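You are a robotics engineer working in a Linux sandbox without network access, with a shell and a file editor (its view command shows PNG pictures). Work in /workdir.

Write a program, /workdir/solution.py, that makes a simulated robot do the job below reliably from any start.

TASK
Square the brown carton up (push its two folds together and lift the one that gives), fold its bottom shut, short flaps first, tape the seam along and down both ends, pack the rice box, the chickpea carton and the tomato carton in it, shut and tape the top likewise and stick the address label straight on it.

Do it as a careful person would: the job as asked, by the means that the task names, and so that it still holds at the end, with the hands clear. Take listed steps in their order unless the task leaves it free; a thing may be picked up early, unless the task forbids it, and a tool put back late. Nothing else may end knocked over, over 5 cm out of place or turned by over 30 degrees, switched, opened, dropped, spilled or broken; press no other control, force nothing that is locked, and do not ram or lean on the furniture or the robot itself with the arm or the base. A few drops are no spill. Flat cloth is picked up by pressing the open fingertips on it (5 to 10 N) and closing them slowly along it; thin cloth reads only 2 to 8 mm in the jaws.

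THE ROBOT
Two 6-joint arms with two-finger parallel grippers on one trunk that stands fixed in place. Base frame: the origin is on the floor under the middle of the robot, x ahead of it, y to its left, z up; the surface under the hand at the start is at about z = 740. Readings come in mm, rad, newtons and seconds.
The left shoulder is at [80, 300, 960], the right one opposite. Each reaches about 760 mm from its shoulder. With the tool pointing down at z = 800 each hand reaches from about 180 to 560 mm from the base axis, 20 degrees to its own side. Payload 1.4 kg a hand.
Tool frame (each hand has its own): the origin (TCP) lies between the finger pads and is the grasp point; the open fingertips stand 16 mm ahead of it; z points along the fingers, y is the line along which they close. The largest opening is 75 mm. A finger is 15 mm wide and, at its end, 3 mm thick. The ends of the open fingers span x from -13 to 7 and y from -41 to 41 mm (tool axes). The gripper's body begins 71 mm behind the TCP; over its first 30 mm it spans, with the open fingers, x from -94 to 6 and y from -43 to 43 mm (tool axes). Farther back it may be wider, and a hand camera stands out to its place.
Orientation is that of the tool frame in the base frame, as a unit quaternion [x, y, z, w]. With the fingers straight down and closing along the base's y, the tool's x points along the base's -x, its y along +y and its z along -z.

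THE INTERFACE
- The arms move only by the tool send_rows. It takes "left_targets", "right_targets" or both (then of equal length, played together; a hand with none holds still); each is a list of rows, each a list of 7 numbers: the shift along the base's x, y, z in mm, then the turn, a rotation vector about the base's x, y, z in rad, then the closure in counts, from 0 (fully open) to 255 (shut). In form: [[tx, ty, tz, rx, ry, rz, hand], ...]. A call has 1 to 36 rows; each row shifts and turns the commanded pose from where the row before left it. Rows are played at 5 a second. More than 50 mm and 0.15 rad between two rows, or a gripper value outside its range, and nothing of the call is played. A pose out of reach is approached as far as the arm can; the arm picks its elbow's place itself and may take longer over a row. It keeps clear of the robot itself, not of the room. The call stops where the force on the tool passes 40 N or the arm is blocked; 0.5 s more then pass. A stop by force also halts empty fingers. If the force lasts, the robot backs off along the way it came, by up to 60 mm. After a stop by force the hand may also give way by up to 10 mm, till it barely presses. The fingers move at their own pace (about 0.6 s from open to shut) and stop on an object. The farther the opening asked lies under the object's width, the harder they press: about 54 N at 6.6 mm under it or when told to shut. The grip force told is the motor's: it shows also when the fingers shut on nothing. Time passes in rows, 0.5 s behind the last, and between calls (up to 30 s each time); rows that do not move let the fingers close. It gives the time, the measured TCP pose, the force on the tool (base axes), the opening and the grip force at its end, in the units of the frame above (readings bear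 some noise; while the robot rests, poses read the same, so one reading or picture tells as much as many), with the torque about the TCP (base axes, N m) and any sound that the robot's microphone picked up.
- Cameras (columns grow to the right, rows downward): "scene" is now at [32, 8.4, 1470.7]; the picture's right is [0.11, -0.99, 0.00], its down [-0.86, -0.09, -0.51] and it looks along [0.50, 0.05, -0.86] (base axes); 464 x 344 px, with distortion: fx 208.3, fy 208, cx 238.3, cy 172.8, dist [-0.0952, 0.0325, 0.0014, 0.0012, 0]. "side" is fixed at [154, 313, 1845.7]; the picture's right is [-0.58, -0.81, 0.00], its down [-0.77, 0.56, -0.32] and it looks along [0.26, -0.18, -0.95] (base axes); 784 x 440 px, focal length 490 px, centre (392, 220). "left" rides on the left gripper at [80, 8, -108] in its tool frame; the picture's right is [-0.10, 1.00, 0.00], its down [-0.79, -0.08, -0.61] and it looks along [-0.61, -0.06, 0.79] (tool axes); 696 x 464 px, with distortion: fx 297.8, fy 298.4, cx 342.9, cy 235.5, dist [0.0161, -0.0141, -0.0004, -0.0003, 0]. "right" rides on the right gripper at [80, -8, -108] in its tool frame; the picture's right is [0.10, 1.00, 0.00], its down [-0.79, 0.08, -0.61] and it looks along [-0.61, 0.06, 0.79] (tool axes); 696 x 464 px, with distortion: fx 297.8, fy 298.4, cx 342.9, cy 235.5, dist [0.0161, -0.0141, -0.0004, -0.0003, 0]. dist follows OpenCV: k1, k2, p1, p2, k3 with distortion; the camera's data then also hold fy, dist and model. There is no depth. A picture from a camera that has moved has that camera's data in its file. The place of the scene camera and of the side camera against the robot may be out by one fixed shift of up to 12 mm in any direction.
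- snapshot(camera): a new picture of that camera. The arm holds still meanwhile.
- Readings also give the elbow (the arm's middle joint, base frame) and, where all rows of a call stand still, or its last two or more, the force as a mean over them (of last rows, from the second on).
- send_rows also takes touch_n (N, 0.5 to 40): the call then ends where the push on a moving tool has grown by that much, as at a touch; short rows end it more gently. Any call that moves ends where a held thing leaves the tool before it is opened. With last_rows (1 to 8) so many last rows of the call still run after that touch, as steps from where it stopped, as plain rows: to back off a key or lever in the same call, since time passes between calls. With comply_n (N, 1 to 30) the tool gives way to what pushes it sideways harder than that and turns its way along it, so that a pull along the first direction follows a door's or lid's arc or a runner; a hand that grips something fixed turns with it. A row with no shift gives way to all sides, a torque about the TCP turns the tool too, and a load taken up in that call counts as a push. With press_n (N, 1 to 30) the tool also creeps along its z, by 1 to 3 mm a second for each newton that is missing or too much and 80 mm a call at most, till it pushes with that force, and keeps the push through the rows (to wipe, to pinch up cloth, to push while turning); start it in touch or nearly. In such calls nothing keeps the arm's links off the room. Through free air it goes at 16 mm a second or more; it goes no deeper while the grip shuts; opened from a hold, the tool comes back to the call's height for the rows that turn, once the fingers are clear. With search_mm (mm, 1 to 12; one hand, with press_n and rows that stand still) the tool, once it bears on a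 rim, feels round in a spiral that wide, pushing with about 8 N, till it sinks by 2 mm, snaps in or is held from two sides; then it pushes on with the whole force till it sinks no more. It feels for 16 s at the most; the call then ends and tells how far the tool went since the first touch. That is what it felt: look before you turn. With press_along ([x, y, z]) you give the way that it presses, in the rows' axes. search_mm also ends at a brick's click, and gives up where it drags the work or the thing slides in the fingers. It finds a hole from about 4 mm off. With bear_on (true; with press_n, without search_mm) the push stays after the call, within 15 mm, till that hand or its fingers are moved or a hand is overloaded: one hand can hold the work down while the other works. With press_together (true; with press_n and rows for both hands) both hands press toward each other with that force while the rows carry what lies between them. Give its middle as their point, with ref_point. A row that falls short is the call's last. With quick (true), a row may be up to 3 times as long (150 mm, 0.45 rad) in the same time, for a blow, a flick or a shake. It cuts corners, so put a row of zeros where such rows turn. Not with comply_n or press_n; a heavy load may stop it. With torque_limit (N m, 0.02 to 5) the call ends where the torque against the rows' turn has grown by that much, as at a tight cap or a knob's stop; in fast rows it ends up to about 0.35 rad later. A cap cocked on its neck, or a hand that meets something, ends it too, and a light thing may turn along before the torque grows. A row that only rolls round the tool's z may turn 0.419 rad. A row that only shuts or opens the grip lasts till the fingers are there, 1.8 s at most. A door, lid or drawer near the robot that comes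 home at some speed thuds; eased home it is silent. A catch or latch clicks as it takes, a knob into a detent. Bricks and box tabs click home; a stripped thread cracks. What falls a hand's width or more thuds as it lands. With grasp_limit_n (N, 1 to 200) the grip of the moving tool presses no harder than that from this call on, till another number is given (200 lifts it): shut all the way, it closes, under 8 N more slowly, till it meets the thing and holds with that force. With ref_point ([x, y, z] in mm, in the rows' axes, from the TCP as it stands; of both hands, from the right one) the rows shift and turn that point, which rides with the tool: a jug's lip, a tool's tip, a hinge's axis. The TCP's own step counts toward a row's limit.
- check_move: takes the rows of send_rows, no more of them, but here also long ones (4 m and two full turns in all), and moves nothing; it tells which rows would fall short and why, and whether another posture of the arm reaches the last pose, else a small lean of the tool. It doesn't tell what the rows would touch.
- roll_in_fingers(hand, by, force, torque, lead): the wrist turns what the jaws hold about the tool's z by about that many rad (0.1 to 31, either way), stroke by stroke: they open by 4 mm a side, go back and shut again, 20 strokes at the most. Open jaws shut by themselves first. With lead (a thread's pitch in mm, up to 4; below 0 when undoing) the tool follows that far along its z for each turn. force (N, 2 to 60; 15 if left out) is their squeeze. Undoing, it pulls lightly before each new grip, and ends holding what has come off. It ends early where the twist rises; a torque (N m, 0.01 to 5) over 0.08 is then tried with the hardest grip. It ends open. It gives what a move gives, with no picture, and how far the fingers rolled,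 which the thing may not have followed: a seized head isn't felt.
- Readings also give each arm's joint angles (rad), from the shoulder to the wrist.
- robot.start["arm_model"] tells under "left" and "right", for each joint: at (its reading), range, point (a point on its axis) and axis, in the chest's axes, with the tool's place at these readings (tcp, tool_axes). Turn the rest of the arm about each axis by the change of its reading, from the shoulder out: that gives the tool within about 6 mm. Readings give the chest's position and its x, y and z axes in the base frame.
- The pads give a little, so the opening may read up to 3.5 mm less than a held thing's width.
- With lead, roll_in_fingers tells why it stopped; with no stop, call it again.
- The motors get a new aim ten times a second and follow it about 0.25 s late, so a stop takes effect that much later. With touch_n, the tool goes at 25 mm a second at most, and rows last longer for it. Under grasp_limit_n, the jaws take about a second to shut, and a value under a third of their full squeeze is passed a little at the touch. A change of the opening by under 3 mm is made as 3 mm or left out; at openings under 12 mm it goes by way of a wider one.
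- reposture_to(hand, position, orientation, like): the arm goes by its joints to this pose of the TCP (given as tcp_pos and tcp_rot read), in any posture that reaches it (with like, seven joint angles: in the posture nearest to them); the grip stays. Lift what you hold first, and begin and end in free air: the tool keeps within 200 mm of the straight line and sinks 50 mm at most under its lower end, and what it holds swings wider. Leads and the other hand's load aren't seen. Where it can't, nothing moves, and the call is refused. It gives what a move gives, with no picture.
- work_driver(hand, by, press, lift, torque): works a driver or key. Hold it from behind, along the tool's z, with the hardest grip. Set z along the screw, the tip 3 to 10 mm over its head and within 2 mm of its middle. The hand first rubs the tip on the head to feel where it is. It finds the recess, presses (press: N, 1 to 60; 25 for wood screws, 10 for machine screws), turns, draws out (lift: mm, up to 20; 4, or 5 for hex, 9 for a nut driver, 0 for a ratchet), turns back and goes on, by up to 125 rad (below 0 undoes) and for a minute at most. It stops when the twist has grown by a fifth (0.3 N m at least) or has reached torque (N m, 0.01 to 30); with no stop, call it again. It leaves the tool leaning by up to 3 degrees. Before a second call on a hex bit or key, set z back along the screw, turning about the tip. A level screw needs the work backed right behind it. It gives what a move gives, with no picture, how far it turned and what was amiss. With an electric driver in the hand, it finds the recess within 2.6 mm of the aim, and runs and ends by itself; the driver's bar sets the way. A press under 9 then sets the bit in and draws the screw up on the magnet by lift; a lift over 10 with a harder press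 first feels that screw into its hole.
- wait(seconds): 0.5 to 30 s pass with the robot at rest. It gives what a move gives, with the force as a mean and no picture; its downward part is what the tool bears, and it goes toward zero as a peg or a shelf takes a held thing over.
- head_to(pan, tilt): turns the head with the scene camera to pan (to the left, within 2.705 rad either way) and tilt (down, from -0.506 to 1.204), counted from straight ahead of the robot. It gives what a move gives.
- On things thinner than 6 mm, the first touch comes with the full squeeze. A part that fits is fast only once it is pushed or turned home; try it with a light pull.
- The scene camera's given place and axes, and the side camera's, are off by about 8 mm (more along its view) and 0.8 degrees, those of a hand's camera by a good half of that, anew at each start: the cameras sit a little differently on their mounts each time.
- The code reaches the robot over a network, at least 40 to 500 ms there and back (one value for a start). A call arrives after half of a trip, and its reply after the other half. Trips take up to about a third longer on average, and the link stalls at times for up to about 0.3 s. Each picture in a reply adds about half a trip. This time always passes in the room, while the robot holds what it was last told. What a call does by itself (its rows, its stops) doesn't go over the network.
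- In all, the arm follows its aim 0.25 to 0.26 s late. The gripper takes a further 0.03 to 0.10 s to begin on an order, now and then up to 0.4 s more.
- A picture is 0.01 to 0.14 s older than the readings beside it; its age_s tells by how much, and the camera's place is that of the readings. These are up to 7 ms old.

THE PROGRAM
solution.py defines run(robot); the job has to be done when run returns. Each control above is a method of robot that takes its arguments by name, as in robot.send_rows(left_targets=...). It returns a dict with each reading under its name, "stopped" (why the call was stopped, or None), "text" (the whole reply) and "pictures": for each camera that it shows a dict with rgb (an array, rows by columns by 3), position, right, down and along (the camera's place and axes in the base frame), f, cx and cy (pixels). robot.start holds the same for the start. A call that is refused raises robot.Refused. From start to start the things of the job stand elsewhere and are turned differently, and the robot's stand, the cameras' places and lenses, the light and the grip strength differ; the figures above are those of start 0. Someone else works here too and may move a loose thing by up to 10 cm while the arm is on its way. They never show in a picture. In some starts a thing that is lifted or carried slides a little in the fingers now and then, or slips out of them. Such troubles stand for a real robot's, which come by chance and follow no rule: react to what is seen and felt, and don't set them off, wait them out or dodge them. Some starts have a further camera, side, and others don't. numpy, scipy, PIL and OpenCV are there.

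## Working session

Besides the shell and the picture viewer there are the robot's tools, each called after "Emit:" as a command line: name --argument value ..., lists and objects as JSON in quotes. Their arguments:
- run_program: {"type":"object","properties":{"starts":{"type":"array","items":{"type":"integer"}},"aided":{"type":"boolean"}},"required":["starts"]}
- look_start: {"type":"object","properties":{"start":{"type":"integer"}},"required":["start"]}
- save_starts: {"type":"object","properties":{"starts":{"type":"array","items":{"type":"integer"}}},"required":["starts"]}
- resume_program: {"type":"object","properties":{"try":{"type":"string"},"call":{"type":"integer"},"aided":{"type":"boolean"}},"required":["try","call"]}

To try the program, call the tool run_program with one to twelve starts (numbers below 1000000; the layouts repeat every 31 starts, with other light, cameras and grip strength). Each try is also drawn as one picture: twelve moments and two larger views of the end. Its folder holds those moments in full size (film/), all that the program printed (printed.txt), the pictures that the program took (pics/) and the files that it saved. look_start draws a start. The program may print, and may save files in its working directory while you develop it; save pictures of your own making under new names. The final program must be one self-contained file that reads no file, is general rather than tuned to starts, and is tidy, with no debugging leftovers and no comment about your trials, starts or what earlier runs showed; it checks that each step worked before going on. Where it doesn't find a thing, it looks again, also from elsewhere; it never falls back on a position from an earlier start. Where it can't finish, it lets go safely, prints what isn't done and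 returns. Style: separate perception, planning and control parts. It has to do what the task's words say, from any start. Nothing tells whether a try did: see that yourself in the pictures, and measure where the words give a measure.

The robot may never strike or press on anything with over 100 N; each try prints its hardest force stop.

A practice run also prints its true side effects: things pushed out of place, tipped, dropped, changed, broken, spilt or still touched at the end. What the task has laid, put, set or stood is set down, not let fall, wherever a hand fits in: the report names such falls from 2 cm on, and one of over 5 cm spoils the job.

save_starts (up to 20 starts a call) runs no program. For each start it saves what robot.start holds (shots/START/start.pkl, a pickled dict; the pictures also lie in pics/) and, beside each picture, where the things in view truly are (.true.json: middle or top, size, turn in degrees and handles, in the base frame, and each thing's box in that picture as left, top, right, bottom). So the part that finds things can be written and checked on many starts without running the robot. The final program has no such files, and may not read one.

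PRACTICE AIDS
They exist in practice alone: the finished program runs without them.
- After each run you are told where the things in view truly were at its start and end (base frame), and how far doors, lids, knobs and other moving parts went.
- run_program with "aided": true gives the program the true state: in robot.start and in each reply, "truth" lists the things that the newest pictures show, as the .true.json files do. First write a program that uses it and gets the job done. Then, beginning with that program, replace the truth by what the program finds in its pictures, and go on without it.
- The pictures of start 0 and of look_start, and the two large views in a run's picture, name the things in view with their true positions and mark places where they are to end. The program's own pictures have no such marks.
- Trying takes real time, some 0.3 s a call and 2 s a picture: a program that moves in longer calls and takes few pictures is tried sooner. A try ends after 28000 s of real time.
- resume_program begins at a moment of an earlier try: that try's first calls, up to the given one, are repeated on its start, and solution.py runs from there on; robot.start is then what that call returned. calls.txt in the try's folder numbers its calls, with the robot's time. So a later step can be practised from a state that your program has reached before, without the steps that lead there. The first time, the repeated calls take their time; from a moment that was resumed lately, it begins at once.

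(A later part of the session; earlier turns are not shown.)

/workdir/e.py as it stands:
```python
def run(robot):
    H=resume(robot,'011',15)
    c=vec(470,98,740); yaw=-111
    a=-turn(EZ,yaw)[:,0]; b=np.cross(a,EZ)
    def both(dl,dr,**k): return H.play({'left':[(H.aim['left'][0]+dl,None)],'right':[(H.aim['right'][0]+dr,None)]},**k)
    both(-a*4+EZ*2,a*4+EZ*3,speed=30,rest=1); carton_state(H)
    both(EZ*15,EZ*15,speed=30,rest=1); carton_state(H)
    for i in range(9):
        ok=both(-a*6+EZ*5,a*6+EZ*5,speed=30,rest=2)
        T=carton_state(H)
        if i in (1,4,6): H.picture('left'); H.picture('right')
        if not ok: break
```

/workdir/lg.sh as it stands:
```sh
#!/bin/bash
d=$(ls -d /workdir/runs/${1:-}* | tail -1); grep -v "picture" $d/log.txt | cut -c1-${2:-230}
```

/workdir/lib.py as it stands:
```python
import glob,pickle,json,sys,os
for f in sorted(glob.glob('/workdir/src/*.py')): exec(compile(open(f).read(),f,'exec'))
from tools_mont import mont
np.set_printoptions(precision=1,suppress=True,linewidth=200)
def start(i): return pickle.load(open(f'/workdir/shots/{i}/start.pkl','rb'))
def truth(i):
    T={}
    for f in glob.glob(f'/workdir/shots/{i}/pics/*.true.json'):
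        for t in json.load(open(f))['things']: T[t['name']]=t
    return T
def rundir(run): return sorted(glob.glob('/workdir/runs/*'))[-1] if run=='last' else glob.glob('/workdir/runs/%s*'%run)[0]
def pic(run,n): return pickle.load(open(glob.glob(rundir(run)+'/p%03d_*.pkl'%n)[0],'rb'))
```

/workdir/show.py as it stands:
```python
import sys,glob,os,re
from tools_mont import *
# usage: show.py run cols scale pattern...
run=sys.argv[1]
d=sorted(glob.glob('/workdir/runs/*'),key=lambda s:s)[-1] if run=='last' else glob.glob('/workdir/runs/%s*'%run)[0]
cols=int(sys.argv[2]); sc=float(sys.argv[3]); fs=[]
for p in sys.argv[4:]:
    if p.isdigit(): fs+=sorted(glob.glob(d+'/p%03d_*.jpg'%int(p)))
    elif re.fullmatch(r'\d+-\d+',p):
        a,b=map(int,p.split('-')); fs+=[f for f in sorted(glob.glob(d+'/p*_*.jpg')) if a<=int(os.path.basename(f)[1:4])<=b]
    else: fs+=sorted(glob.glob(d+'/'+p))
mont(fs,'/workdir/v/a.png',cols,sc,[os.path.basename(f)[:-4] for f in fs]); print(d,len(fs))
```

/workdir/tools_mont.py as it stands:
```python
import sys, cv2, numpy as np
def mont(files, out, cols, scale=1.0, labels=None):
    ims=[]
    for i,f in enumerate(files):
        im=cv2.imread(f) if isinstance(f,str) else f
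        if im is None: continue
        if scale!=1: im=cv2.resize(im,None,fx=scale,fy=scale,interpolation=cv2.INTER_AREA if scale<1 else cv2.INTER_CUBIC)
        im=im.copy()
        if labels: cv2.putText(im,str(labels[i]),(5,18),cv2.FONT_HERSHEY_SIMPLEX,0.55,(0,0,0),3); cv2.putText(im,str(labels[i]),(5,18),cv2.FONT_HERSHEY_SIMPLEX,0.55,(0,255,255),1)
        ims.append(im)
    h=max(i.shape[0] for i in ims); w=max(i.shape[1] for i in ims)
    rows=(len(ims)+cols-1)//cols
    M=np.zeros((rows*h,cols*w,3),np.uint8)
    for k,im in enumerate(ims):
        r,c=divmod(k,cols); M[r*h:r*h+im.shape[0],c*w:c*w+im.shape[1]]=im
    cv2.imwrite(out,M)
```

Emit:
resume_program --try "011_start11" --call 15 --aided true

```text
start 11: the program ran to its end; ended at 53 s after 28 calls; force stops 0; side effects: kit carton right is still touched; kit carton back is still touched; kit carton is still touched; picture: runs/012_start11/film.png
truly, at the start (base frame, mm): brown carton middle [470.0, 98.0, 742.0], turned -111.0 degrees; rice box middle [381.0, 443.0, 760.0], turned -113.0 degrees; brown carton inside top [428.0, 114.0, 828.0], turned -111.0 degrees; chickpea carton middle [451.0, 305.0, 761.0], turned -19.0 degrees; tomato carton middle [362.0, -436.0, 759.0], turned -179.0 degrees; address label middle [592.0, 394.0, 815.0], turned -65.0 degrees; brown carton back bottom flap middle [322.0, -28.0, 752.0], turned to 0.0 degrees (shut 90.0, open 0.0); brown carton right bottom flap middle [313.0, -62.0, 745.0], turned to -0.0 degrees (shut 90.0, open 0.0); brown carton back wall middle [410.0, -61.0, 752.0], turned to 178.0 degrees (shut 90.0, open 0.0); brown carton front bottom flap middle [382.0, 131.0, 742.0], turned to 0.0 degrees (shut 90.0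, open 0.0); brown carton back top flap middle [498.0, -94.0, 752.0], turned to 0.0 degrees (shut 90.0, open 0.0); brown carton left bottom flap middle [398.0, 163.0, 749.0], turned to 0.0 degrees (shut 90.0, open 0.0); brown carton left wall middle [482.0, 131.0, 749.0], turned to 2.0 degrees (shut 90.0, open 0.0); red tape gun middle [493.0, -269.0, 769.0], turned -7.0 degrees; brown carton front top flap middle [557.0, 66.0, 742.0], turned to 0.0 degrees (shut 90.0, open 0.0); brown carton left top flap middle [566.0, 100.0, 749.0], turned to 0.0 degrees (shut 90.0, open 0.0)
truly, at the end (base frame, mm): brown carton middle [485.0, 104.0, 763.0], turned -116.0 degrees; rice box middle [381.0, 443.0, 760.0], turned -113.0 degrees; brown carton inside top [438.0, 109.0, 849.0], turned -116.0 degrees; chickpea carton middle [461.0, 566.0, 761.0], turned 21.0 degrees; tomato carton middle [362.0, -436.0, 759.0], turned -179.0 degrees; address label middle [592.0, 394.0, 815.0], turned -65.0 degrees; brown carton left wall middle [500.0, 135.0, 804.0], turned to 20.8 degrees (shut 90.0, open 0.0); brown carton right wall middle [397.0, -78.0, 757.0], turned to 20.8 degrees (shut 90.0, open 0.0); brown carton left bottom flap middle [418.0, 174.0, 804.0], turned to 0.0 degrees (shut 90.0, open 0.0); brown carton back wall middle [412.0, -47.0, 798.0], turned to 159.2 degrees (shut 90.0, open 0.0); brown carton left top flap middle [581.0, 96.0, 804.0], turned to 0.0 degrees (shut 90.0, open 0.0); brown carton right bottom flap middle [316.0, -39.0, 757.0], turned to -0.0 degrees (shut 90.0, open 0.0); brown carton back top flap middle [496.0, -88.0, 798.0], turned to 0.0 degrees (shut 90.0, open 0.0); brown carton front bottom flap middle [400.0, 145.0, 763.0], turned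 to -0.0 degrees (shut 90.0, open 0.0); brown carton back bottom flap middle [327.0, -6.0, 798.0], turned to 0.0 degrees (shut 90.0, open 0.0); brown carton front top flap middle [569.0, 64.0, 763.0], turned to -0.0 degrees (shut 90.0, open 0.0)
truly, parts that move: brown carton back bottom flap turns from 90 (shut) to 0 (open) degrees: 0 at the start, 0 to 0 on the way, 0 at the end; brown carton right bottom flap turns from 90 (shut) to 0 (open) degrees: -0 at the start, -0 to -0 on the way, -0 at the end; brown carton back wall turns from 90 (shut) to 0 (open) degrees: 178 at the start, 159.2 to 178 on the way, 159.2 at the end; brown carton front bottom flap turns from 90 (shut) to 0 (open) degrees: 0 at the start, 0 to 0 on the way, -0 at the end; brown carton back top flap turns from 90 (shut) to 0 (open) degrees: 0 at the start, 0 to 0 on the way, 0 at the end; brown carton left bottom flap turns from 90 (shut) to 0 (open) degrees: 0 at the start, 0 to 0 on the way, 0 at the end; brown carton left wall turns from 90 (shut) to 0 (open) degrees: 2 at the start, 2 to 20.8 on the way, 20.8 at the end; brown carton front top flap turns from 90 (shut) to 0 (open) degrees: 0 at the start, 0 to 0 on the way, -0 at the end
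```

```bash
cd /workdir; ./lg.sh "" 170; python3 show.py last 3 0.6 'p*left.jpg' 'p*right.jpg' 'p*scene.jpg'
```

```text
 16 t 29.4 | l [511 216 753] e[3.5 6.5 -2.3] r[1 -2 0] F[3 5 1] o0.0 | r [369 -168 764] e[-2.1 -7.2 -6.7] r[-3 1 0] F[-2 -6 1] o0.0 
     bbf=0 btf=0 bw=178 fbf=0 ftf=0 lbf=0 ltf=0 lw=2 rbf=0 | inside [430 119 831] y-111 t | 
 18 t 31.4 | l [511 216 768] e[4.5 8.1 -5.7] r[2 -2 0] F[0 3 0] o0.0 | r [369 -168 779] e[-1.9 -6.2 -7.1] r[-3 0 0] F[-1 -3 -2] o0.0 
     bbf=0 btf=0 bw=178 fbf=0 ftf=0 lbf=0 ltf=0 lw=2 rbf=0 | inside [431 120 843] y-111 t | 
 20 t 33.5 | l [509 211 773] e[7.7 12.3 -8.8] r[3 -3 -1] F[4 6 -1] o0.0 | r [371 -162 784] e[-3.7 -10.3 -11.1] r[-4 1 0] F[-3 -6 -1] o0.0 
     bbf=0 btf=0 bw=178 fbf=0 ftf=0 lbf=0 ltf=0 lw=2 rbf=0 | inside [432 121 844] y-111 t | 
 22 t 35.5 | l [506 205 778] e[11.9 17.1 -11.9] r[5 -4 -1] F[4 9 -1] o0.0 | r [373 -157 789] e[-6. -13.9 -13.3] r[-5 1 0] F[-2 -8 0] o0.0 
     bbf=0 btf=0 bw=178 fbf=0 ftf=0 lbf=0 ltf=0 lw=2 rbf=0 | inside [433 121 846] y-111 t | 
 26 t 38.5 | l [504 200 783] e[16.3 21.3 -14. ] r[6 -6 -1] F[4 9 -1] o0.0 | r [376 -151 794] e[-8.4 -16.7 -16.8] r[-7 2 -1] F[-4 -10 -2] o0.0 
     bbf=0 btf=0 bw=169 fbf=0 ftf=0 lbf=0 ltf=0 lw=10 rbf=0 rw=10 | inside [433 116 840] y-112 t | 
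 28 t 40.5 | l [502 194 788] e[19.2 24.7 -16.1] r[7 -7 -1] F[6 11 0] o0.0 | r [378 -146 799] e[-11. -20.2 -19.7] r[-8 3 -1] F[-5 -13 -1] o0.0 
     bbf=0 btf=0 bw=166 fbf=0 ftf=0 lbf=0 ltf=0 lw=13 rbf=0 rw=13 | inside [433 115 840] y-112 t | 
 30 t 42.6 | l [500 188 793] e[23.2 28.7 -17.7] r[8 -8 -1] F[6 14 -1] o0.0 | r [380 -140 804] e[-14. -23.6 -23.1] r[-9 3 -1] F[-6 -14  0] o0.0 
     bbf=0 btf=0 bw=165 fbf=0 ftf=0 lbf=0 ltf=0 lw=14 rbf=0 rw=14 | inside [434 114 842] y-113 t | 
 34 t 45.5 | l [498 183 798] e[26.9 32.7 -19. ] r[9 -9 -1] F[8 16 0] o0.0 | r [382 -134 809] e[-16.7 -27.5 -26.3] r[-10  4 -1] F[-6 -16  1] o0.0 
     bbf=0 btf=0 bw=164 fbf=0 ftf=0 lbf=0 ltf=0 lw=15 rbf=0 rw=15 | inside [435 113 843] y-113 t | 
 36 t 47.6 | l [496 177 803] e[31.4 36.2 -19.8] r[10 -10 -1] F[8 18 0] o0.0 | r [384 -129 814] e[-20.5 -30.8 -29.1] r[-11  5 -1] F[-7 -17  0] o0.0 
     bbf=0 btf=0 bw=162 fbf=0 ftf=0 lbf=0 ltf=0 lw=17 rbf=0 rw=17 | inside [436 112 845] y-114 t | 
 40 t 50.5 | l [494 172 808] e[35.7 39.6 -20.7] r[11 -11 -1] F[8 18 0] o0.0 | r [386 -123 819] e[-23.4 -34. -31.2] r[-12  6 -1] F[-9 -18  1] o0.0 
     bbf=0 btf=0 bw=160 fbf=0 ftf=0 lbf=0 ltf=0 lw=19 rbf=0 rw=19 | inside [437 111 847] y-115 t | 
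 42 t 52.5 | l [491 166 813] e[40.3 42.9 -21.7] r[12 -13  0] F[10 19 2] o0.0 | r [388 -118 824] e[-26.6 -37.2 -33.9] r[-13  7 -1] F[-8 -21  2] o0.0 
     bbf=0 btf=0 bw=159 fbf=0 ftf=0 lbf=0 ltf=0 lw=20 rbf=0 rw=20 | inside [438 109 849] y-116 t | 
/workdir/runs/012_start11 6
```

View /workdir/v/a.png

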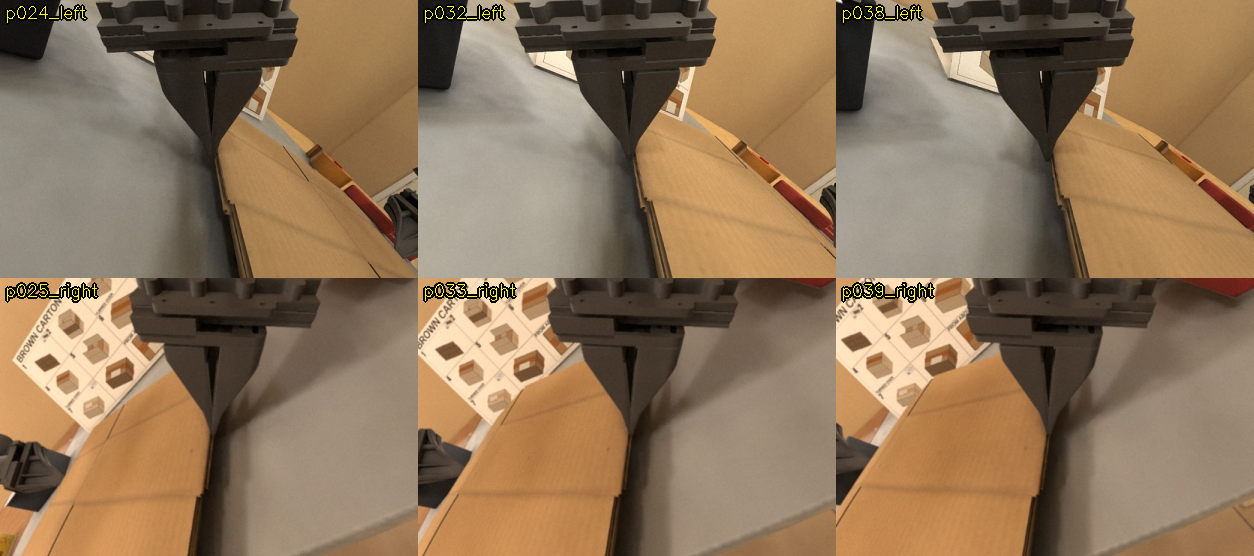

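```bash
cd /workdir; ls; wc -l src/*.py dev.py e.py lib.py dry.py
```

```text
__pycache__
dev.py
dry.py
e.py
exp_head.py
kin.py
lg.sh
lib.py
mk.sh
pics
runs
shots
show.py
solution.py
src
start0
t1.py
tools_mont.py
v
   97 src/00_base.py
   45 src/05_camera.py
   57 src/10_shapes.py
   98 src/20_control.py
   67 dev.py
   12 e.py
   12 lib.py
   60 dry.py
  448 total
```

```bash
cd /workdir; cat src/00_base.py src/05_camera.py src/10_shapes.py src/20_control.py
```

```text
import numpy as np
import cv2
from scipy.spatial.transform import Rotation as Rot

HANDS = ("left", "right")
SIDE = {"left": 1.0, "right": -1.0}
EX, EY, EZ = np.eye(3)
TABLE = 740.0


def vec(*a):
    return np.array(a, float)


def unit(v):
    v = np.asarray(v, float)
    return v / np.linalg.norm(v)


def turn(axis, deg):
    """Rotation matrix about an axis."""
    return Rot.from_rotvec(unit(axis) * np.radians(deg)).as_matrix()


def frame(z, y):
    """Tool orientation with the fingers along z, closing as nearly as can be along y."""
    z = unit(z)
    y = unit(np.asarray(y, float) - z * np.dot(y, z))
    return np.column_stack([np.cross(y, z), y, z])


def frame_zx(z, x):
    """Tool orientation with the fingers along z and the camera's side towards x."""
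    return frame(z, np.cross(z, x))


def rotvec(R):
    return Rot.from_matrix(R).as_rotvec()


def wrap(deg, period=360.0):
    return (deg + period / 2) % period - period / 2


class ArmModel:
    """Closed-form kinematics of one arm, elbow up."""
    RANGE = np.array([[-2.583, 2.583], [-1.536, 2.059], [0.035, 3.054],
                      [-1.536, 1.536], [0.035, 3.107], [-2.059, 2.059]])
    UPPER, FORE, BEND = 264.0, float(np.hypot(245.0, 60.0)), float(np.arctan2(60.0, 245.0))

    def __init__(self, hand):
        self.base = vec(60.0, 300.0 * SIDE[hand], 960.0)

    def solve(self, p, R):
        """Joint angles, least distance to a joint's end (rad; below 0: out of reach), link points."""
        x, z = R[:, 0], R[:, 2]
        wrist = p - 166.3 * z - 44.0 * x
        d = wrist - self.base
        q1 = np.arctan2(d[1], d[0])
        r, t = vec(np.cos(q1), np.sin(q1), 0), vec(-np.sin(q1), np.cos(q1), 0)
        pitch = np.arctan2(z @ r, z[2]) % (2 * np.pi)
        a = np.sin(pitch) * r + np.cos(pitch) * EZ
        q5 = np.pi / 2 + np.arcsin(np.clip(z @ t, -1, 1))
        x0 = np.cross(t, a)
        q6 = np.arctan2(np.cross(x0, x) @ z, x0 @ x)
        j4 = wrist - 74.0 * a
        shoulder = self.base + 20.0 * r
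        e = j4 - shoulder
        dist = np.linalg.norm(e)
        c = (dist ** 2 - self.UPPER ** 2 - self.FORE ** 2) / (2 * self.UPPER * self.FORE)
        bend = np.arccos(np.clip(c, -1, 1))
        q2 = np.arctan2(e @ r, e[2]) - np.arctan2(self.FORE * np.sin(bend), self.UPPER + self.FORE * np.cos(bend))
        q3 = bend + self.BEND
        q = vec(q1, q2, q3, pitch - q2 - q3, q5, q6)
        margin = min(np.min(q - self.RANGE[:, 0]), np.min(self.RANGE[:, 1] - q),
                     (self.UPPER + self.FORE - 3 - dist) / 100.0)
        elbow = shoulder + self.UPPER * (np.sin(q2) * r + np.cos(q2) * EZ)
        return q, margin, (shoulder, elbow, j4, wrist)

    def margin(self, p, R):
        return self.solve(p, R)[1]

    def place(self, q):
        """The tool pose at these joint angles."""
        r, t = vec(np.cos(q[0]), np.sin(q[0]), 0), vec(-np.sin(q[0]), np.cos(q[0]), 0)
        along = lambda angle: np.sin(angle) * r + np.cos(angle) * EZ
        a = along(q[1] + q[2] + q[3])
        wrist = self.base + 20 * r + self.UPPER * along(q[1]) + self.FORE * along(q[1] + q[2] - self.BEND) + 74 * a
        z = np.sin(q[4]) * a - np.cos(q[4]) * t
        x = turn(z, np.degrees(q[5])) @ np.cross(t, a)
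        return wrist + 166.3 * z + 44 * x, frame_zx(z, x)

    def by_joints(self, start, end, n=None):
        """Poses on the straight line in joint space."""
        q0, q1 = (np.clip(self.solve(*pose)[0], self.RANGE[:, 0], self.RANGE[:, 1]) for pose in (start, end))
        n = n or int(np.abs(q1 - q0).max() / 0.11) + 1
        return [self.place(q0 + (q1 - q0) * k / n) for k in range(1, n)] + [end]


# ---------------------------------------------------------------- perception: cameras

class View:
    """One picture with its camera's place and lens."""

    def __init__(self, pic):
        self.rgb = np.ascontiguousarray(pic["rgb"])
        self.origin = np.array(pic["position"], float)
        self.axes = Rot.from_matrix(np.column_stack([pic["right"], pic["down"], pic["along"]])).as_matrix()
        self.K = np.array([[pic["f"], 0, pic["cx"]], [0, pic.get("fy", pic["f"]), pic["cy"]], [0, 0, 1.0]])
        self.dist = np.array(pic.get("dist", np.zeros(5)), float)

    def project(self, points):
        """Pixels of base-frame points (any leading shape)."""
        c = (np.asarray(points, float) - self.origin) @ self.axes
        depth = np.maximum(c[..., 2], 1e-3)
        x, y = np.clip(c[..., 0] / depth, -2.2, 2.2), np.clip(c[..., 1] / depth, -2.2, 2.2)
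        k1, k2, p1, p2, k3 = self.dist
        r2 = x * x + y * y
        gain = 1 + r2 * (k1 + r2 * (k2 + r2 * k3))
        u = x * gain + 2 * p1 * x * y + p2 * (r2 + 2 * x * x)
        v = y * gain + p1 * (r2 + 2 * y * y) + 2 * p2 * x * y
        return np.stack([self.K[0, 0] * u + self.K[0, 2], self.K[1, 1] * v + self.K[1, 2]], -1)

    def rays(self, pixels):
        pixels = np.asarray(pixels, float)
        n = cv2.undistortPoints(pixels.reshape(-1, 1, 2), self.K, self.dist).reshape(-1, 2)
        return (np.column_stack([n, np.ones(len(n))]) @ self.axes.T).reshape(pixels.shape[:-1] + (3,))

    def on_plane(self, pixels, height, normal=EZ):
        """Where the pixels' rays meet the plane normal . p = height."""
        d = self.rays(pixels)
        return self.origin + d * ((height - self.origin @ normal) / (d @ normal))[..., None]

    def sample(self, points, image=None):
        """The picture's values at a grid of base-frame points."""
        uv = self.project(points).astype(np.float32)
        return cv2.remap(self.rgb if image is None else image, uv[..., 0], uv[..., 1], cv2.INTER_LINEAR)


def grid(origin, row_step, column_step, rows, columns):
    r, c = np.mgrid[:rows, :columns]
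    return np.asarray(origin, float) + r[..., None] * row_step + c[..., None] * column_step


# ---------------------------------------------------------------- planning: shapes and clearance

class Box:
    """An oriented box."""

    def __init__(self, centre, size, axes):
        self.centre, self.half = np.array(centre, float), np.array(size, float) / 2
        self.axes = turn(EZ, axes) if np.isscalar(axes) else axes

    def distance(self, points):
        d = np.abs((points - self.centre) @ self.axes) - self.half
        return np.linalg.norm(np.maximum(d, 0), axis=-1) + np.minimum(d.max(-1), 0)

    def corners(self):
        signs = np.array([[x, y, z] for x in (-1, 1) for y in (-1, 1) for z in (-1, 1)])
        return self.centre + (signs * self.half) @ self.axes.T


# Spheres (x, y, z, radius) in the tool frame; a finger's y counts outward from its pad.
FINGER = np.array([[1, 1.5, 14, 2], [-7, 2, 8, 2.5], [1, 4, 2, 5], [-15, 3, -3, 4], [-2, 7, -12, 8],
                   [-22, 6, -14, 7], [-5, 11, -28, 11], [-26, 11, -30, 11], [-46, 9, -33, 10], [-66, 9, -43, 10],
                   [-84, 9, -47, 9], [-6, 13, -45, 12], [-30, 13, -46, 12], [-55, 13, -48, 11]], float)
PALM = np.array([[x, y, -65, 13] for x in (-7, -32, -56, -81) for y in (-30, 0, 30)]
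                + [[-44, 0, z, 29] for z in (-95, -120, -145, -166)] + [[-80, 0, -88, 17]]
                + [[x, 0, -116, 9] for x in (0, 20, 40, 60)] + [[85, 0, -113, 19]], float)


def hand_spheres(model, p, R, opening, arm=True):
    """Centres and radii of spheres that fill a hand at a pose, and its wrist and forearm."""
    outer = FINGER + vec(0, opening / 2, 0, 0)
    local = np.vstack([outer, outer * vec(1, -1, 1, 1), PALM])
    centres, radii = p + local[:, :3] @ R.T, local[:, 3]
    if not arm:
        return centres, radii
    _, elbow, j4, wrist = model.solve(p, R)[2]
    across = unit(np.cross(EZ, wrist - model.base))
    back = np.cross(unit(wrist - j4), across)
    links = [wrist + 45 * back, wrist + 68 * back, (wrist + j4) / 2 + 35 * back, j4] + \
            [j4 + (elbow - j4) * k for k in (0.2, 0.4, 0.6, 0.8, 1.0)]
    return np.vstack([centres, links]), np.concatenate([radii, [33, 33, 30, 42, 42, 42, 42, 45, 48]])


def clearance(spheres, boxes):
    centres, radii = spheres
    return min([np.min(b.distance(centres) - radii) for b in boxes] + [1e3])


def gap_between(one, other):
    d = np.linalg.norm(one[0][:, None] - other[0][None], axis=-1)
    return np.min(d - one[1][:, None] - other[1][None])


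def tool_at(R, local, point):
    """The tool pose that puts a point of the tool frame at a point of the base frame."""
    return np.asarray(point, float) - R @ np.asarray(local, float), R


# ---------------------------------------------------------------- control

class Failure(Exception):
    """A step that could not be finished."""


class Hands:
    """Plays pose paths on both arms and keeps track of the commanded poses."""

    def __init__(self, robot):
        self.robot = robot
        self.read = robot.start
        self.model = {h: ArmModel(h) for h in HANDS}
        self.aim = {h: self.pose(h) for h in HANDS}
        self.closure = {h: 0 if self.opening(h) > 70 else 255 for h in HANDS}
        self.short = False

    def pose(self, hand):
        return (np.array(self.read[hand + "_tcp_pos"], float),
                Rot.from_quat(self.read[hand + "_tcp_rot"]).as_matrix())

    def force(self, hand):
        return np.array(self.read[hand + "_ft_force"], float)

    def opening(self, hand):
        return float(self.read[hand + "_opening"])

    def set_opening(self, hand, mm):
        """The opening that the next rows of this hand ask for."""
        self.closure[hand] = int(np.clip(round(255 * (1 - mm / 75.0)), 0, 255))

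    def rows(self, paths, speed, spin):
        """Rows for each hand; the hands pass their waypoints together."""
        rows = {h: [] for h in paths}
        at = {h: self.aim[h] for h in paths}
        for k in range(max(len(p) for p in paths.values())):
            steps = {}
            for h, path in paths.items():
                p, R = path[min(k, len(path) - 1)][:2]
                R = at[h][1] if R is None else R
                steps[h] = np.concatenate([p - at[h][0], rotvec(R @ at[h][1].T)])
                at[h] = (np.asarray(p, float), R)
            n = max(max(np.linalg.norm(s[:3]) / min(speed / 5, 48), np.linalg.norm(s[3:]) / min(spin / 5, 0.145))
                    for s in steps.values())
            n = max(1, int(np.ceil(n - 1e-6)))
            for h, s in steps.items():
                rows[h] += [s / n] * n
        return rows

    def play(self, paths, speed=200.0, spin=0.7, rest=0, **options):
        """Moves the hands through lists of (position, orientation). True if it went all the way."""
        rows = self.rows(paths, speed, spin)
        for h in rows:
            rows[h] += [np.zeros(6)] * rest
        count = len(next(iter(rows.values())))
        for first in range(0, count, 36):
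            part = {h: r[first:first + 36] for h, r in rows.items()}
            self.read = self.robot.send_rows(**options, **{
                h + "_targets": [[float(x) for x in row] + [self.closure[h]] for row in r] for h, r in part.items()})
            self.short = "out of reach" in self.read["text"]
            ended = bool(self.read["stopped"]) or self.short
            for h, r in part.items():
                if ended or "press_n" in options or "comply_n" in options:
                    self.aim[h] = self.pose(h)
                else:
                    p, R = self.aim[h]
                    for row in r:
                        p, R = p + row[:3], Rot.from_rotvec(row[3:]).as_matrix() @ R
                    self.aim[h] = (p, R)
            self.trace(part)  # DEV
            if ended:
                return False
        return True

    def go(self, hand, p, R=None, **options):
        return self.play({hand: [(np.asarray(p, float), R)]}, **options)

    def travel(self, targets, speed=240.0, **options):
        """Takes the hands to their poses along straight lines in joint space."""
        n = max(len(self.model[h].by_joints(self.aim[h], pose)) for h, pose in targets.items())
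        return self.play({h: self.model[h].by_joints(self.aim[h], pose, n) for h, pose in targets.items()},
                         speed=speed, **options)

    def shift(self, hand, d, **options):
        return self.go(hand, self.aim[hand][0] + d, **options)

    def grip(self, hand, mm, **options):
        """Opens or shuts the fingers where they are; gives the opening."""
        self.set_opening(hand, mm)
        self.shift(hand, np.zeros(3), **options)
        return self.opening(hand)

    def picture(self, camera):
        reply = self.robot.snapshot(camera=camera)
        self.seen(camera, reply)  # DEV
        return reply["pictures"][camera]
```

```bash
cd /workdir; cat dev.py e.py lib.py dry.py mk.sh lg.sh show.py
```

```text
# ---- development hooks
import pickle, os, sys
np.set_printoptions(precision=1, suppress=True, linewidth=200)
DEV = dict(n=0, truth={}, log=[])
_LOG = None
_print = print
def print(*a, **k):
    global _LOG
    if _LOG is None: _LOG = open('log.txt', 'w')
    _print(*a, **k, file=_LOG, flush=True)
def _trace(s, part):
    DEV['n'] += 1
    o = s.read
    extra = [l for l in o['text'].split('\n') if not l.startswith(('stops so far', 'clock', 'left_', 'right_', 'chest', 'head pan')) and 'joints allow' not in l]
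    out = '%3d t%5.1f' % (DEV['n'], o['clock'])
    for h in part:
        p, R = s.pose(h)
        out += ' | %s %s e%s r%s F%s o%.1f' % (h[0], np.round(s.aim[h][0]).astype(int), p - s.aim[h][0], np.round(np.degrees(rotvec(R @ s.aim[h][1].T))).astype(int), np.round(s.force(h)).astype(int), s.opening(h))
    print(out.replace('  ', ' ').replace('[ ', '['), _short(' ; '.join(extra))[:300])
    DEV['log'].append((DEV['n'], {k: v for k, v in o.items() if k not in ('pictures', 'text')}, dict(s.aim), dict(s.closure)))
    pickle.dump(DEV['log'], open('reads.pkl', 'wb'))
def _seen(s, camera, reply):
    DEV['n'] += 1
    for t in reply.get('truth', []) or []:
        DEV['truth'][t['name']] = t
    DEV['last_truth'] = {t['name']: t for t in reply.get('truth', []) or []}
    pic = reply['pictures'][camera]
    cv2.imwrite('p%03d_%s.jpg' % (DEV['n'], camera), pic['rgb'][:, :, ::-1] if camera in ('scene', 'side') else pic['rgb'][::-1, ::-1, ::-1], [1, 92])
    pickle.dump(dict(pic=pic, truth=DEV['last_truth'], read={k: v for k, v in s.read.items() if k not in ('pictures', 'text', 'arm_model')}), open('p%03d_%s.pkl' % (DEV['n'], camera), 'wb'))
    print('%3d picture %s' % (DEV['n'], camera))
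Hands.trace = _trace
Hands.seen = _seen
def camR(along, right=(0, 1, 0)):
    return frame(along, right) @ frame([-0.61, 0, 0.79], [0, 1, 0]).T
def look(H, h, target, along, dist, right=(0, 1, 0)):
    R = camR(along, right); c = np.array(target) - unit(along) * dist
    p = c - R @ vec(80, 0, -108)
    if H.model[h].margin(p, R) < 0: print('UNREACH look', p, H.model[h].solve(p, R)[0]); return
    H.go(h, p, R); return H.picture(h)
def carton_state(H, cam='side'):
    H.picture(cam)
    T = DEV['last_truth']
    s = ' '.join('%s=%d' % (''.join(w[0] for w in n.split()[2:]), t['now']) for n, t in sorted(T.items()) if 'now' in t)
    for n in ('brown carton inside',) + tuple(DEV.get('watch', ())):
        if n in T: s += ' | %s %s y%d t%s' % (n[-6:], np.array(T[n].get('centre', T[n].get('top'))).astype(int), T[n]['yaw'], T[n].get('tilt', ''))
    s += ' | ' + ' '.join(str(T[n]) for n in T if 'tape' in n and 'gun' not in n)
    print('    ', s)
    return T
def _short(t):
    import re
    t = re.sub(r'stopped in row (\d+) \((\w)\w+ hand\): the force on the tool changed by as much.*?tool got', r'TOUCH\1\2', t)
    t = t.replace(' (the readings are from after the stop); the commanded pose is now the measured one', '').replace('the force on the tool passed its limit at', 'FORCE')
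    return t.replace(' hand out of reach, approached as far as the arm can', ' OUT').replace(' (1 is at the shoulder)', '')

def resume(robot, run, call):
    """Hands with the aims that an earlier try had at that call."""
    import glob
    H = Hands(robot)
    log = pickle.load(open(glob.glob('/workdir/runs/%s*' % run)[0] + '/reads.pkl', 'rb'))
    DEV['log'] = [x for x in log if x[0] <= call]
    e = DEV['log'][-1]
    H.aim = dict(e[2])
    if len(e) > 3: H.closure = dict(e[3])
    DEV['n'] = call
    return H
def run(robot):
    H=resume(robot,'011',15)
    c=vec(470,98,740); yaw=-111
    a=-turn(EZ,yaw)[:,0]; b=np.cross(a,EZ)
    def both(dl,dr,**k): return H.play({'left':[(H.aim['left'][0]+dl,None)],'right':[(H.aim['right'][0]+dr,None)]},**k)
    both(-a*4+EZ*2,a*4+EZ*3,speed=30,rest=1); carton_state(H)
    both(EZ*15,EZ*15,speed=30,rest=1); carton_state(H)
    for i in range(9):
        ok=both(-a*6+EZ*5,a*6+EZ*5,speed=30,rest=2)
        T=carton_state(H)
        if i in (1,4,6): H.picture('left'); H.picture('right')
        if not ok: break
import glob,pickle,json,sys,os
for f in sorted(glob.glob('/workdir/src/*.py')): exec(compile(open(f).read(),f,'exec'))
from tools_mont import mont
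np.set_printoptions(precision=1,suppress=True,linewidth=200)
def start(i): return pickle.load(open(f'/workdir/shots/{i}/start.pkl','rb'))
def truth(i):
    T={}
    for f in glob.glob(f'/workdir/shots/{i}/pics/*.true.json'):
        for t in json.load(open(f))['things']: T[t['name']]=t
    return T
def rundir(run): return sorted(glob.glob('/workdir/runs/*'))[-1] if run=='last' else glob.glob('/workdir/runs/%s*'%run)[0]
def pic(run,n): return pickle.load(open(glob.glob(rundir(run)+'/p%03d_*.pkl'%n)[0],'rb'))
# kinematic dry run of solution.py
import sys,os,pickle,json,glob,numpy as np
src=open('/workdir/solution.py').read()
os.makedirs('/tmp/dry',exist_ok=True); os.chdir('/tmp/dry')
G={'__name__':'sol'}; exec(compile(src,'solution.py','exec'),G)
Rot=G['Rot']; Box=G['Box']; turn=G['turn']; EZ=G['EZ']; vec=G['vec']
def truth(i):
    T={}
    for f in glob.glob(f'/workdir/shots/{i}/pics/*.true.json'):
        for t in json.load(open(f))['things']: T[t['name']]=t
    return T
class Fake:
    class Refused(Exception): pass
    def __init__(s,i,state=None):
        s.start=pickle.load(open(f'/workdir/shots/{i}/start.pkl','rb')); s.T=truth(i); s.start['truth']=list(s.T.values())
        if state: s.start.update(state)
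        s.o={k:v for k,v in s.start.items() if k not in('pictures',)}; s.n=0
        s.M={h:G['ArmModel'](h) for h in G['HANDS']}; T=s.T
        s.obs={n[:4]:Box(T[n]['centre'],T[n]['size'],T[n]['yaw']) for n in('rice box','chickpea carton','tomato carton')}
        l=T['address label']; Rl=turn(EZ,l['yaw']); s.obs['feeder']=Box(np.array(l['centre'])+Rl[:,1]*26-EZ*38,[120,118,75],l['yaw'])
        if 'red tape gun' in T:
            g=T['red tape gun']; Rg=turn(EZ,g['yaw']); gc=np.array(g['centre'])
            s.obs['roll']=Box(gc+Rg@vec(36,7.5,0),[100,100,58],Rg); s.obs['handle']=Box(gc+Rg@vec(-89,-17,0),[128,24,36],Rg)
        s.obs['table']=Box([800,0,640],[1100,2000,200],0); s.obs['beam']=Box([0,0,835],[260,900,80],0)
    def pose(s,h): return np.array(s.o[h+'_tcp_pos']),Rot.from_quat(s.o[h+'_tcp_rot']).as_matrix()
    def send_rows(s,left_targets=None,right_targets=None,**k):
        s.n+=1; rows={h:r for h,r in(('left',left_targets),('right',right_targets)) if r}; worst={}; s.o['stopped']=None; s.o['text']=''
        for i in range(len(next(iter(rows.values())))):
            sp={}
            for h in G['HANDS']:
                p,R=s.pose(h)
                if h in rows:
                    r=rows[h][i]; assert np.linalg.norm(r[:3])<=50 and np.linalg.norm(r[3:6])<=0.15 or k.get('quick')
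                    p=p+r[:3]; R=Rot.from_rotvec(r[3:6]).as_matrix()@R
                    s.o[h+'_opening']=75*(1-r[6]/255)
                sp[h]=G['hand_spheres'](s.M[h],p,R,s.o[h+'_opening'])
                if h in rows:
                    low=np.min(sp[h][0][:,2]-sp[h][1])-740
                    if 'touch_n' in k and low<0 and r[2]<0: p=p-EZ*low; s.o['stopped']='touch'; sp[h]=G['hand_spheres'](s.M[h],p,R,s.o[h+'_opening'])
                    s.o[h+'_tcp_pos']=list(p); s.o[h+'_tcp_rot']=list(Rot.from_matrix(R).as_quat())
                    q,m,_=s.M[h].solve(p,R)
                    if m<0.03 and m<worst.get(h+' REACH',(9,))[0]: worst[h+' REACH']=(round(m,2),i,np.round(q,2).tolist(),np.round(p).tolist())
                    for n,b in s.obs.items():
                        c=G['clearance'](sp[h],[b])
                        if c<(-1 if n=='table' else 5) and c<worst.get(h+' '+n,(99,))[0]: worst[h+' '+n]=(round(c),i)
            g=G['gap_between'](sp['left'],sp['right'])
            if g<15 and g<worst.get('hands',(99,))[0]: worst['hands']=(round(g),i)
            if s.o['stopped']: break
        s.o['clock']+=0.2*i+0.7
        if worst: print(s.n,str(worst).replace('np.float64',''))
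        return dict(s.o)
    def snapshot(s,camera):
        s.n+=1; return dict(truth=list(s.T.values()),pictures={camera:s.start['pictures'][camera]},text='',stopped=None)
    def __getattr__(s,n):
        def f(**k): s.n+=1; return dict(s.o)
        return f
state=None
if len(sys.argv)>3:
    state=[x for x in pickle.load(open(glob.glob('/workdir/runs/%s*'%sys.argv[2])[0]+'/reads.pkl','rb')) if x[0]<=int(sys.argv[3])][-1][1]
r=Fake(int(sys.argv[1]),state); G['run'](r); print('calls',r.n,'t',r.o['clock'])
#!/bin/bash
cd /workdir; cat src/*.py dev.py e.py > solution.py; python3 -m py_compile solution.py
#!/bin/bash
d=$(ls -d /workdir/runs/${1:-}* | tail -1); grep -v "picture" $d/log.txt | cut -c1-${2:-230}
import sys,glob,os,re
from tools_mont import *
# usage: show.py run cols scale pattern...
run=sys.argv[1]
d=sorted(glob.glob('/workdir/runs/*'),key=lambda s:s)[-1] if run=='last' else glob.glob('/workdir/runs/%s*'%run)[0]
cols=int(sys.argv[2]); sc=float(sys.argv[3]); fs=[]
for p in sys.argv[4:]:
    if p.isdigit(): fs+=sorted(glob.glob(d+'/p%03d_*.jpg'%int(p)))
    elif re.fullmatch(r'\d+-\d+',p):
        a,b=map(int,p.split('-')); fs+=[f for f in sorted(glob.glob(d+'/p*_*.jpg')) if a<=int(os.path.basename(f)[1:4])<=b]
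    else: fs+=sorted(glob.glob(d+'/'+p))
mont(fs,'/workdir/v/a.png',cols,sc,[os.path.basename(f)[:-4] for f in fs]); print(d,len(fs))
```

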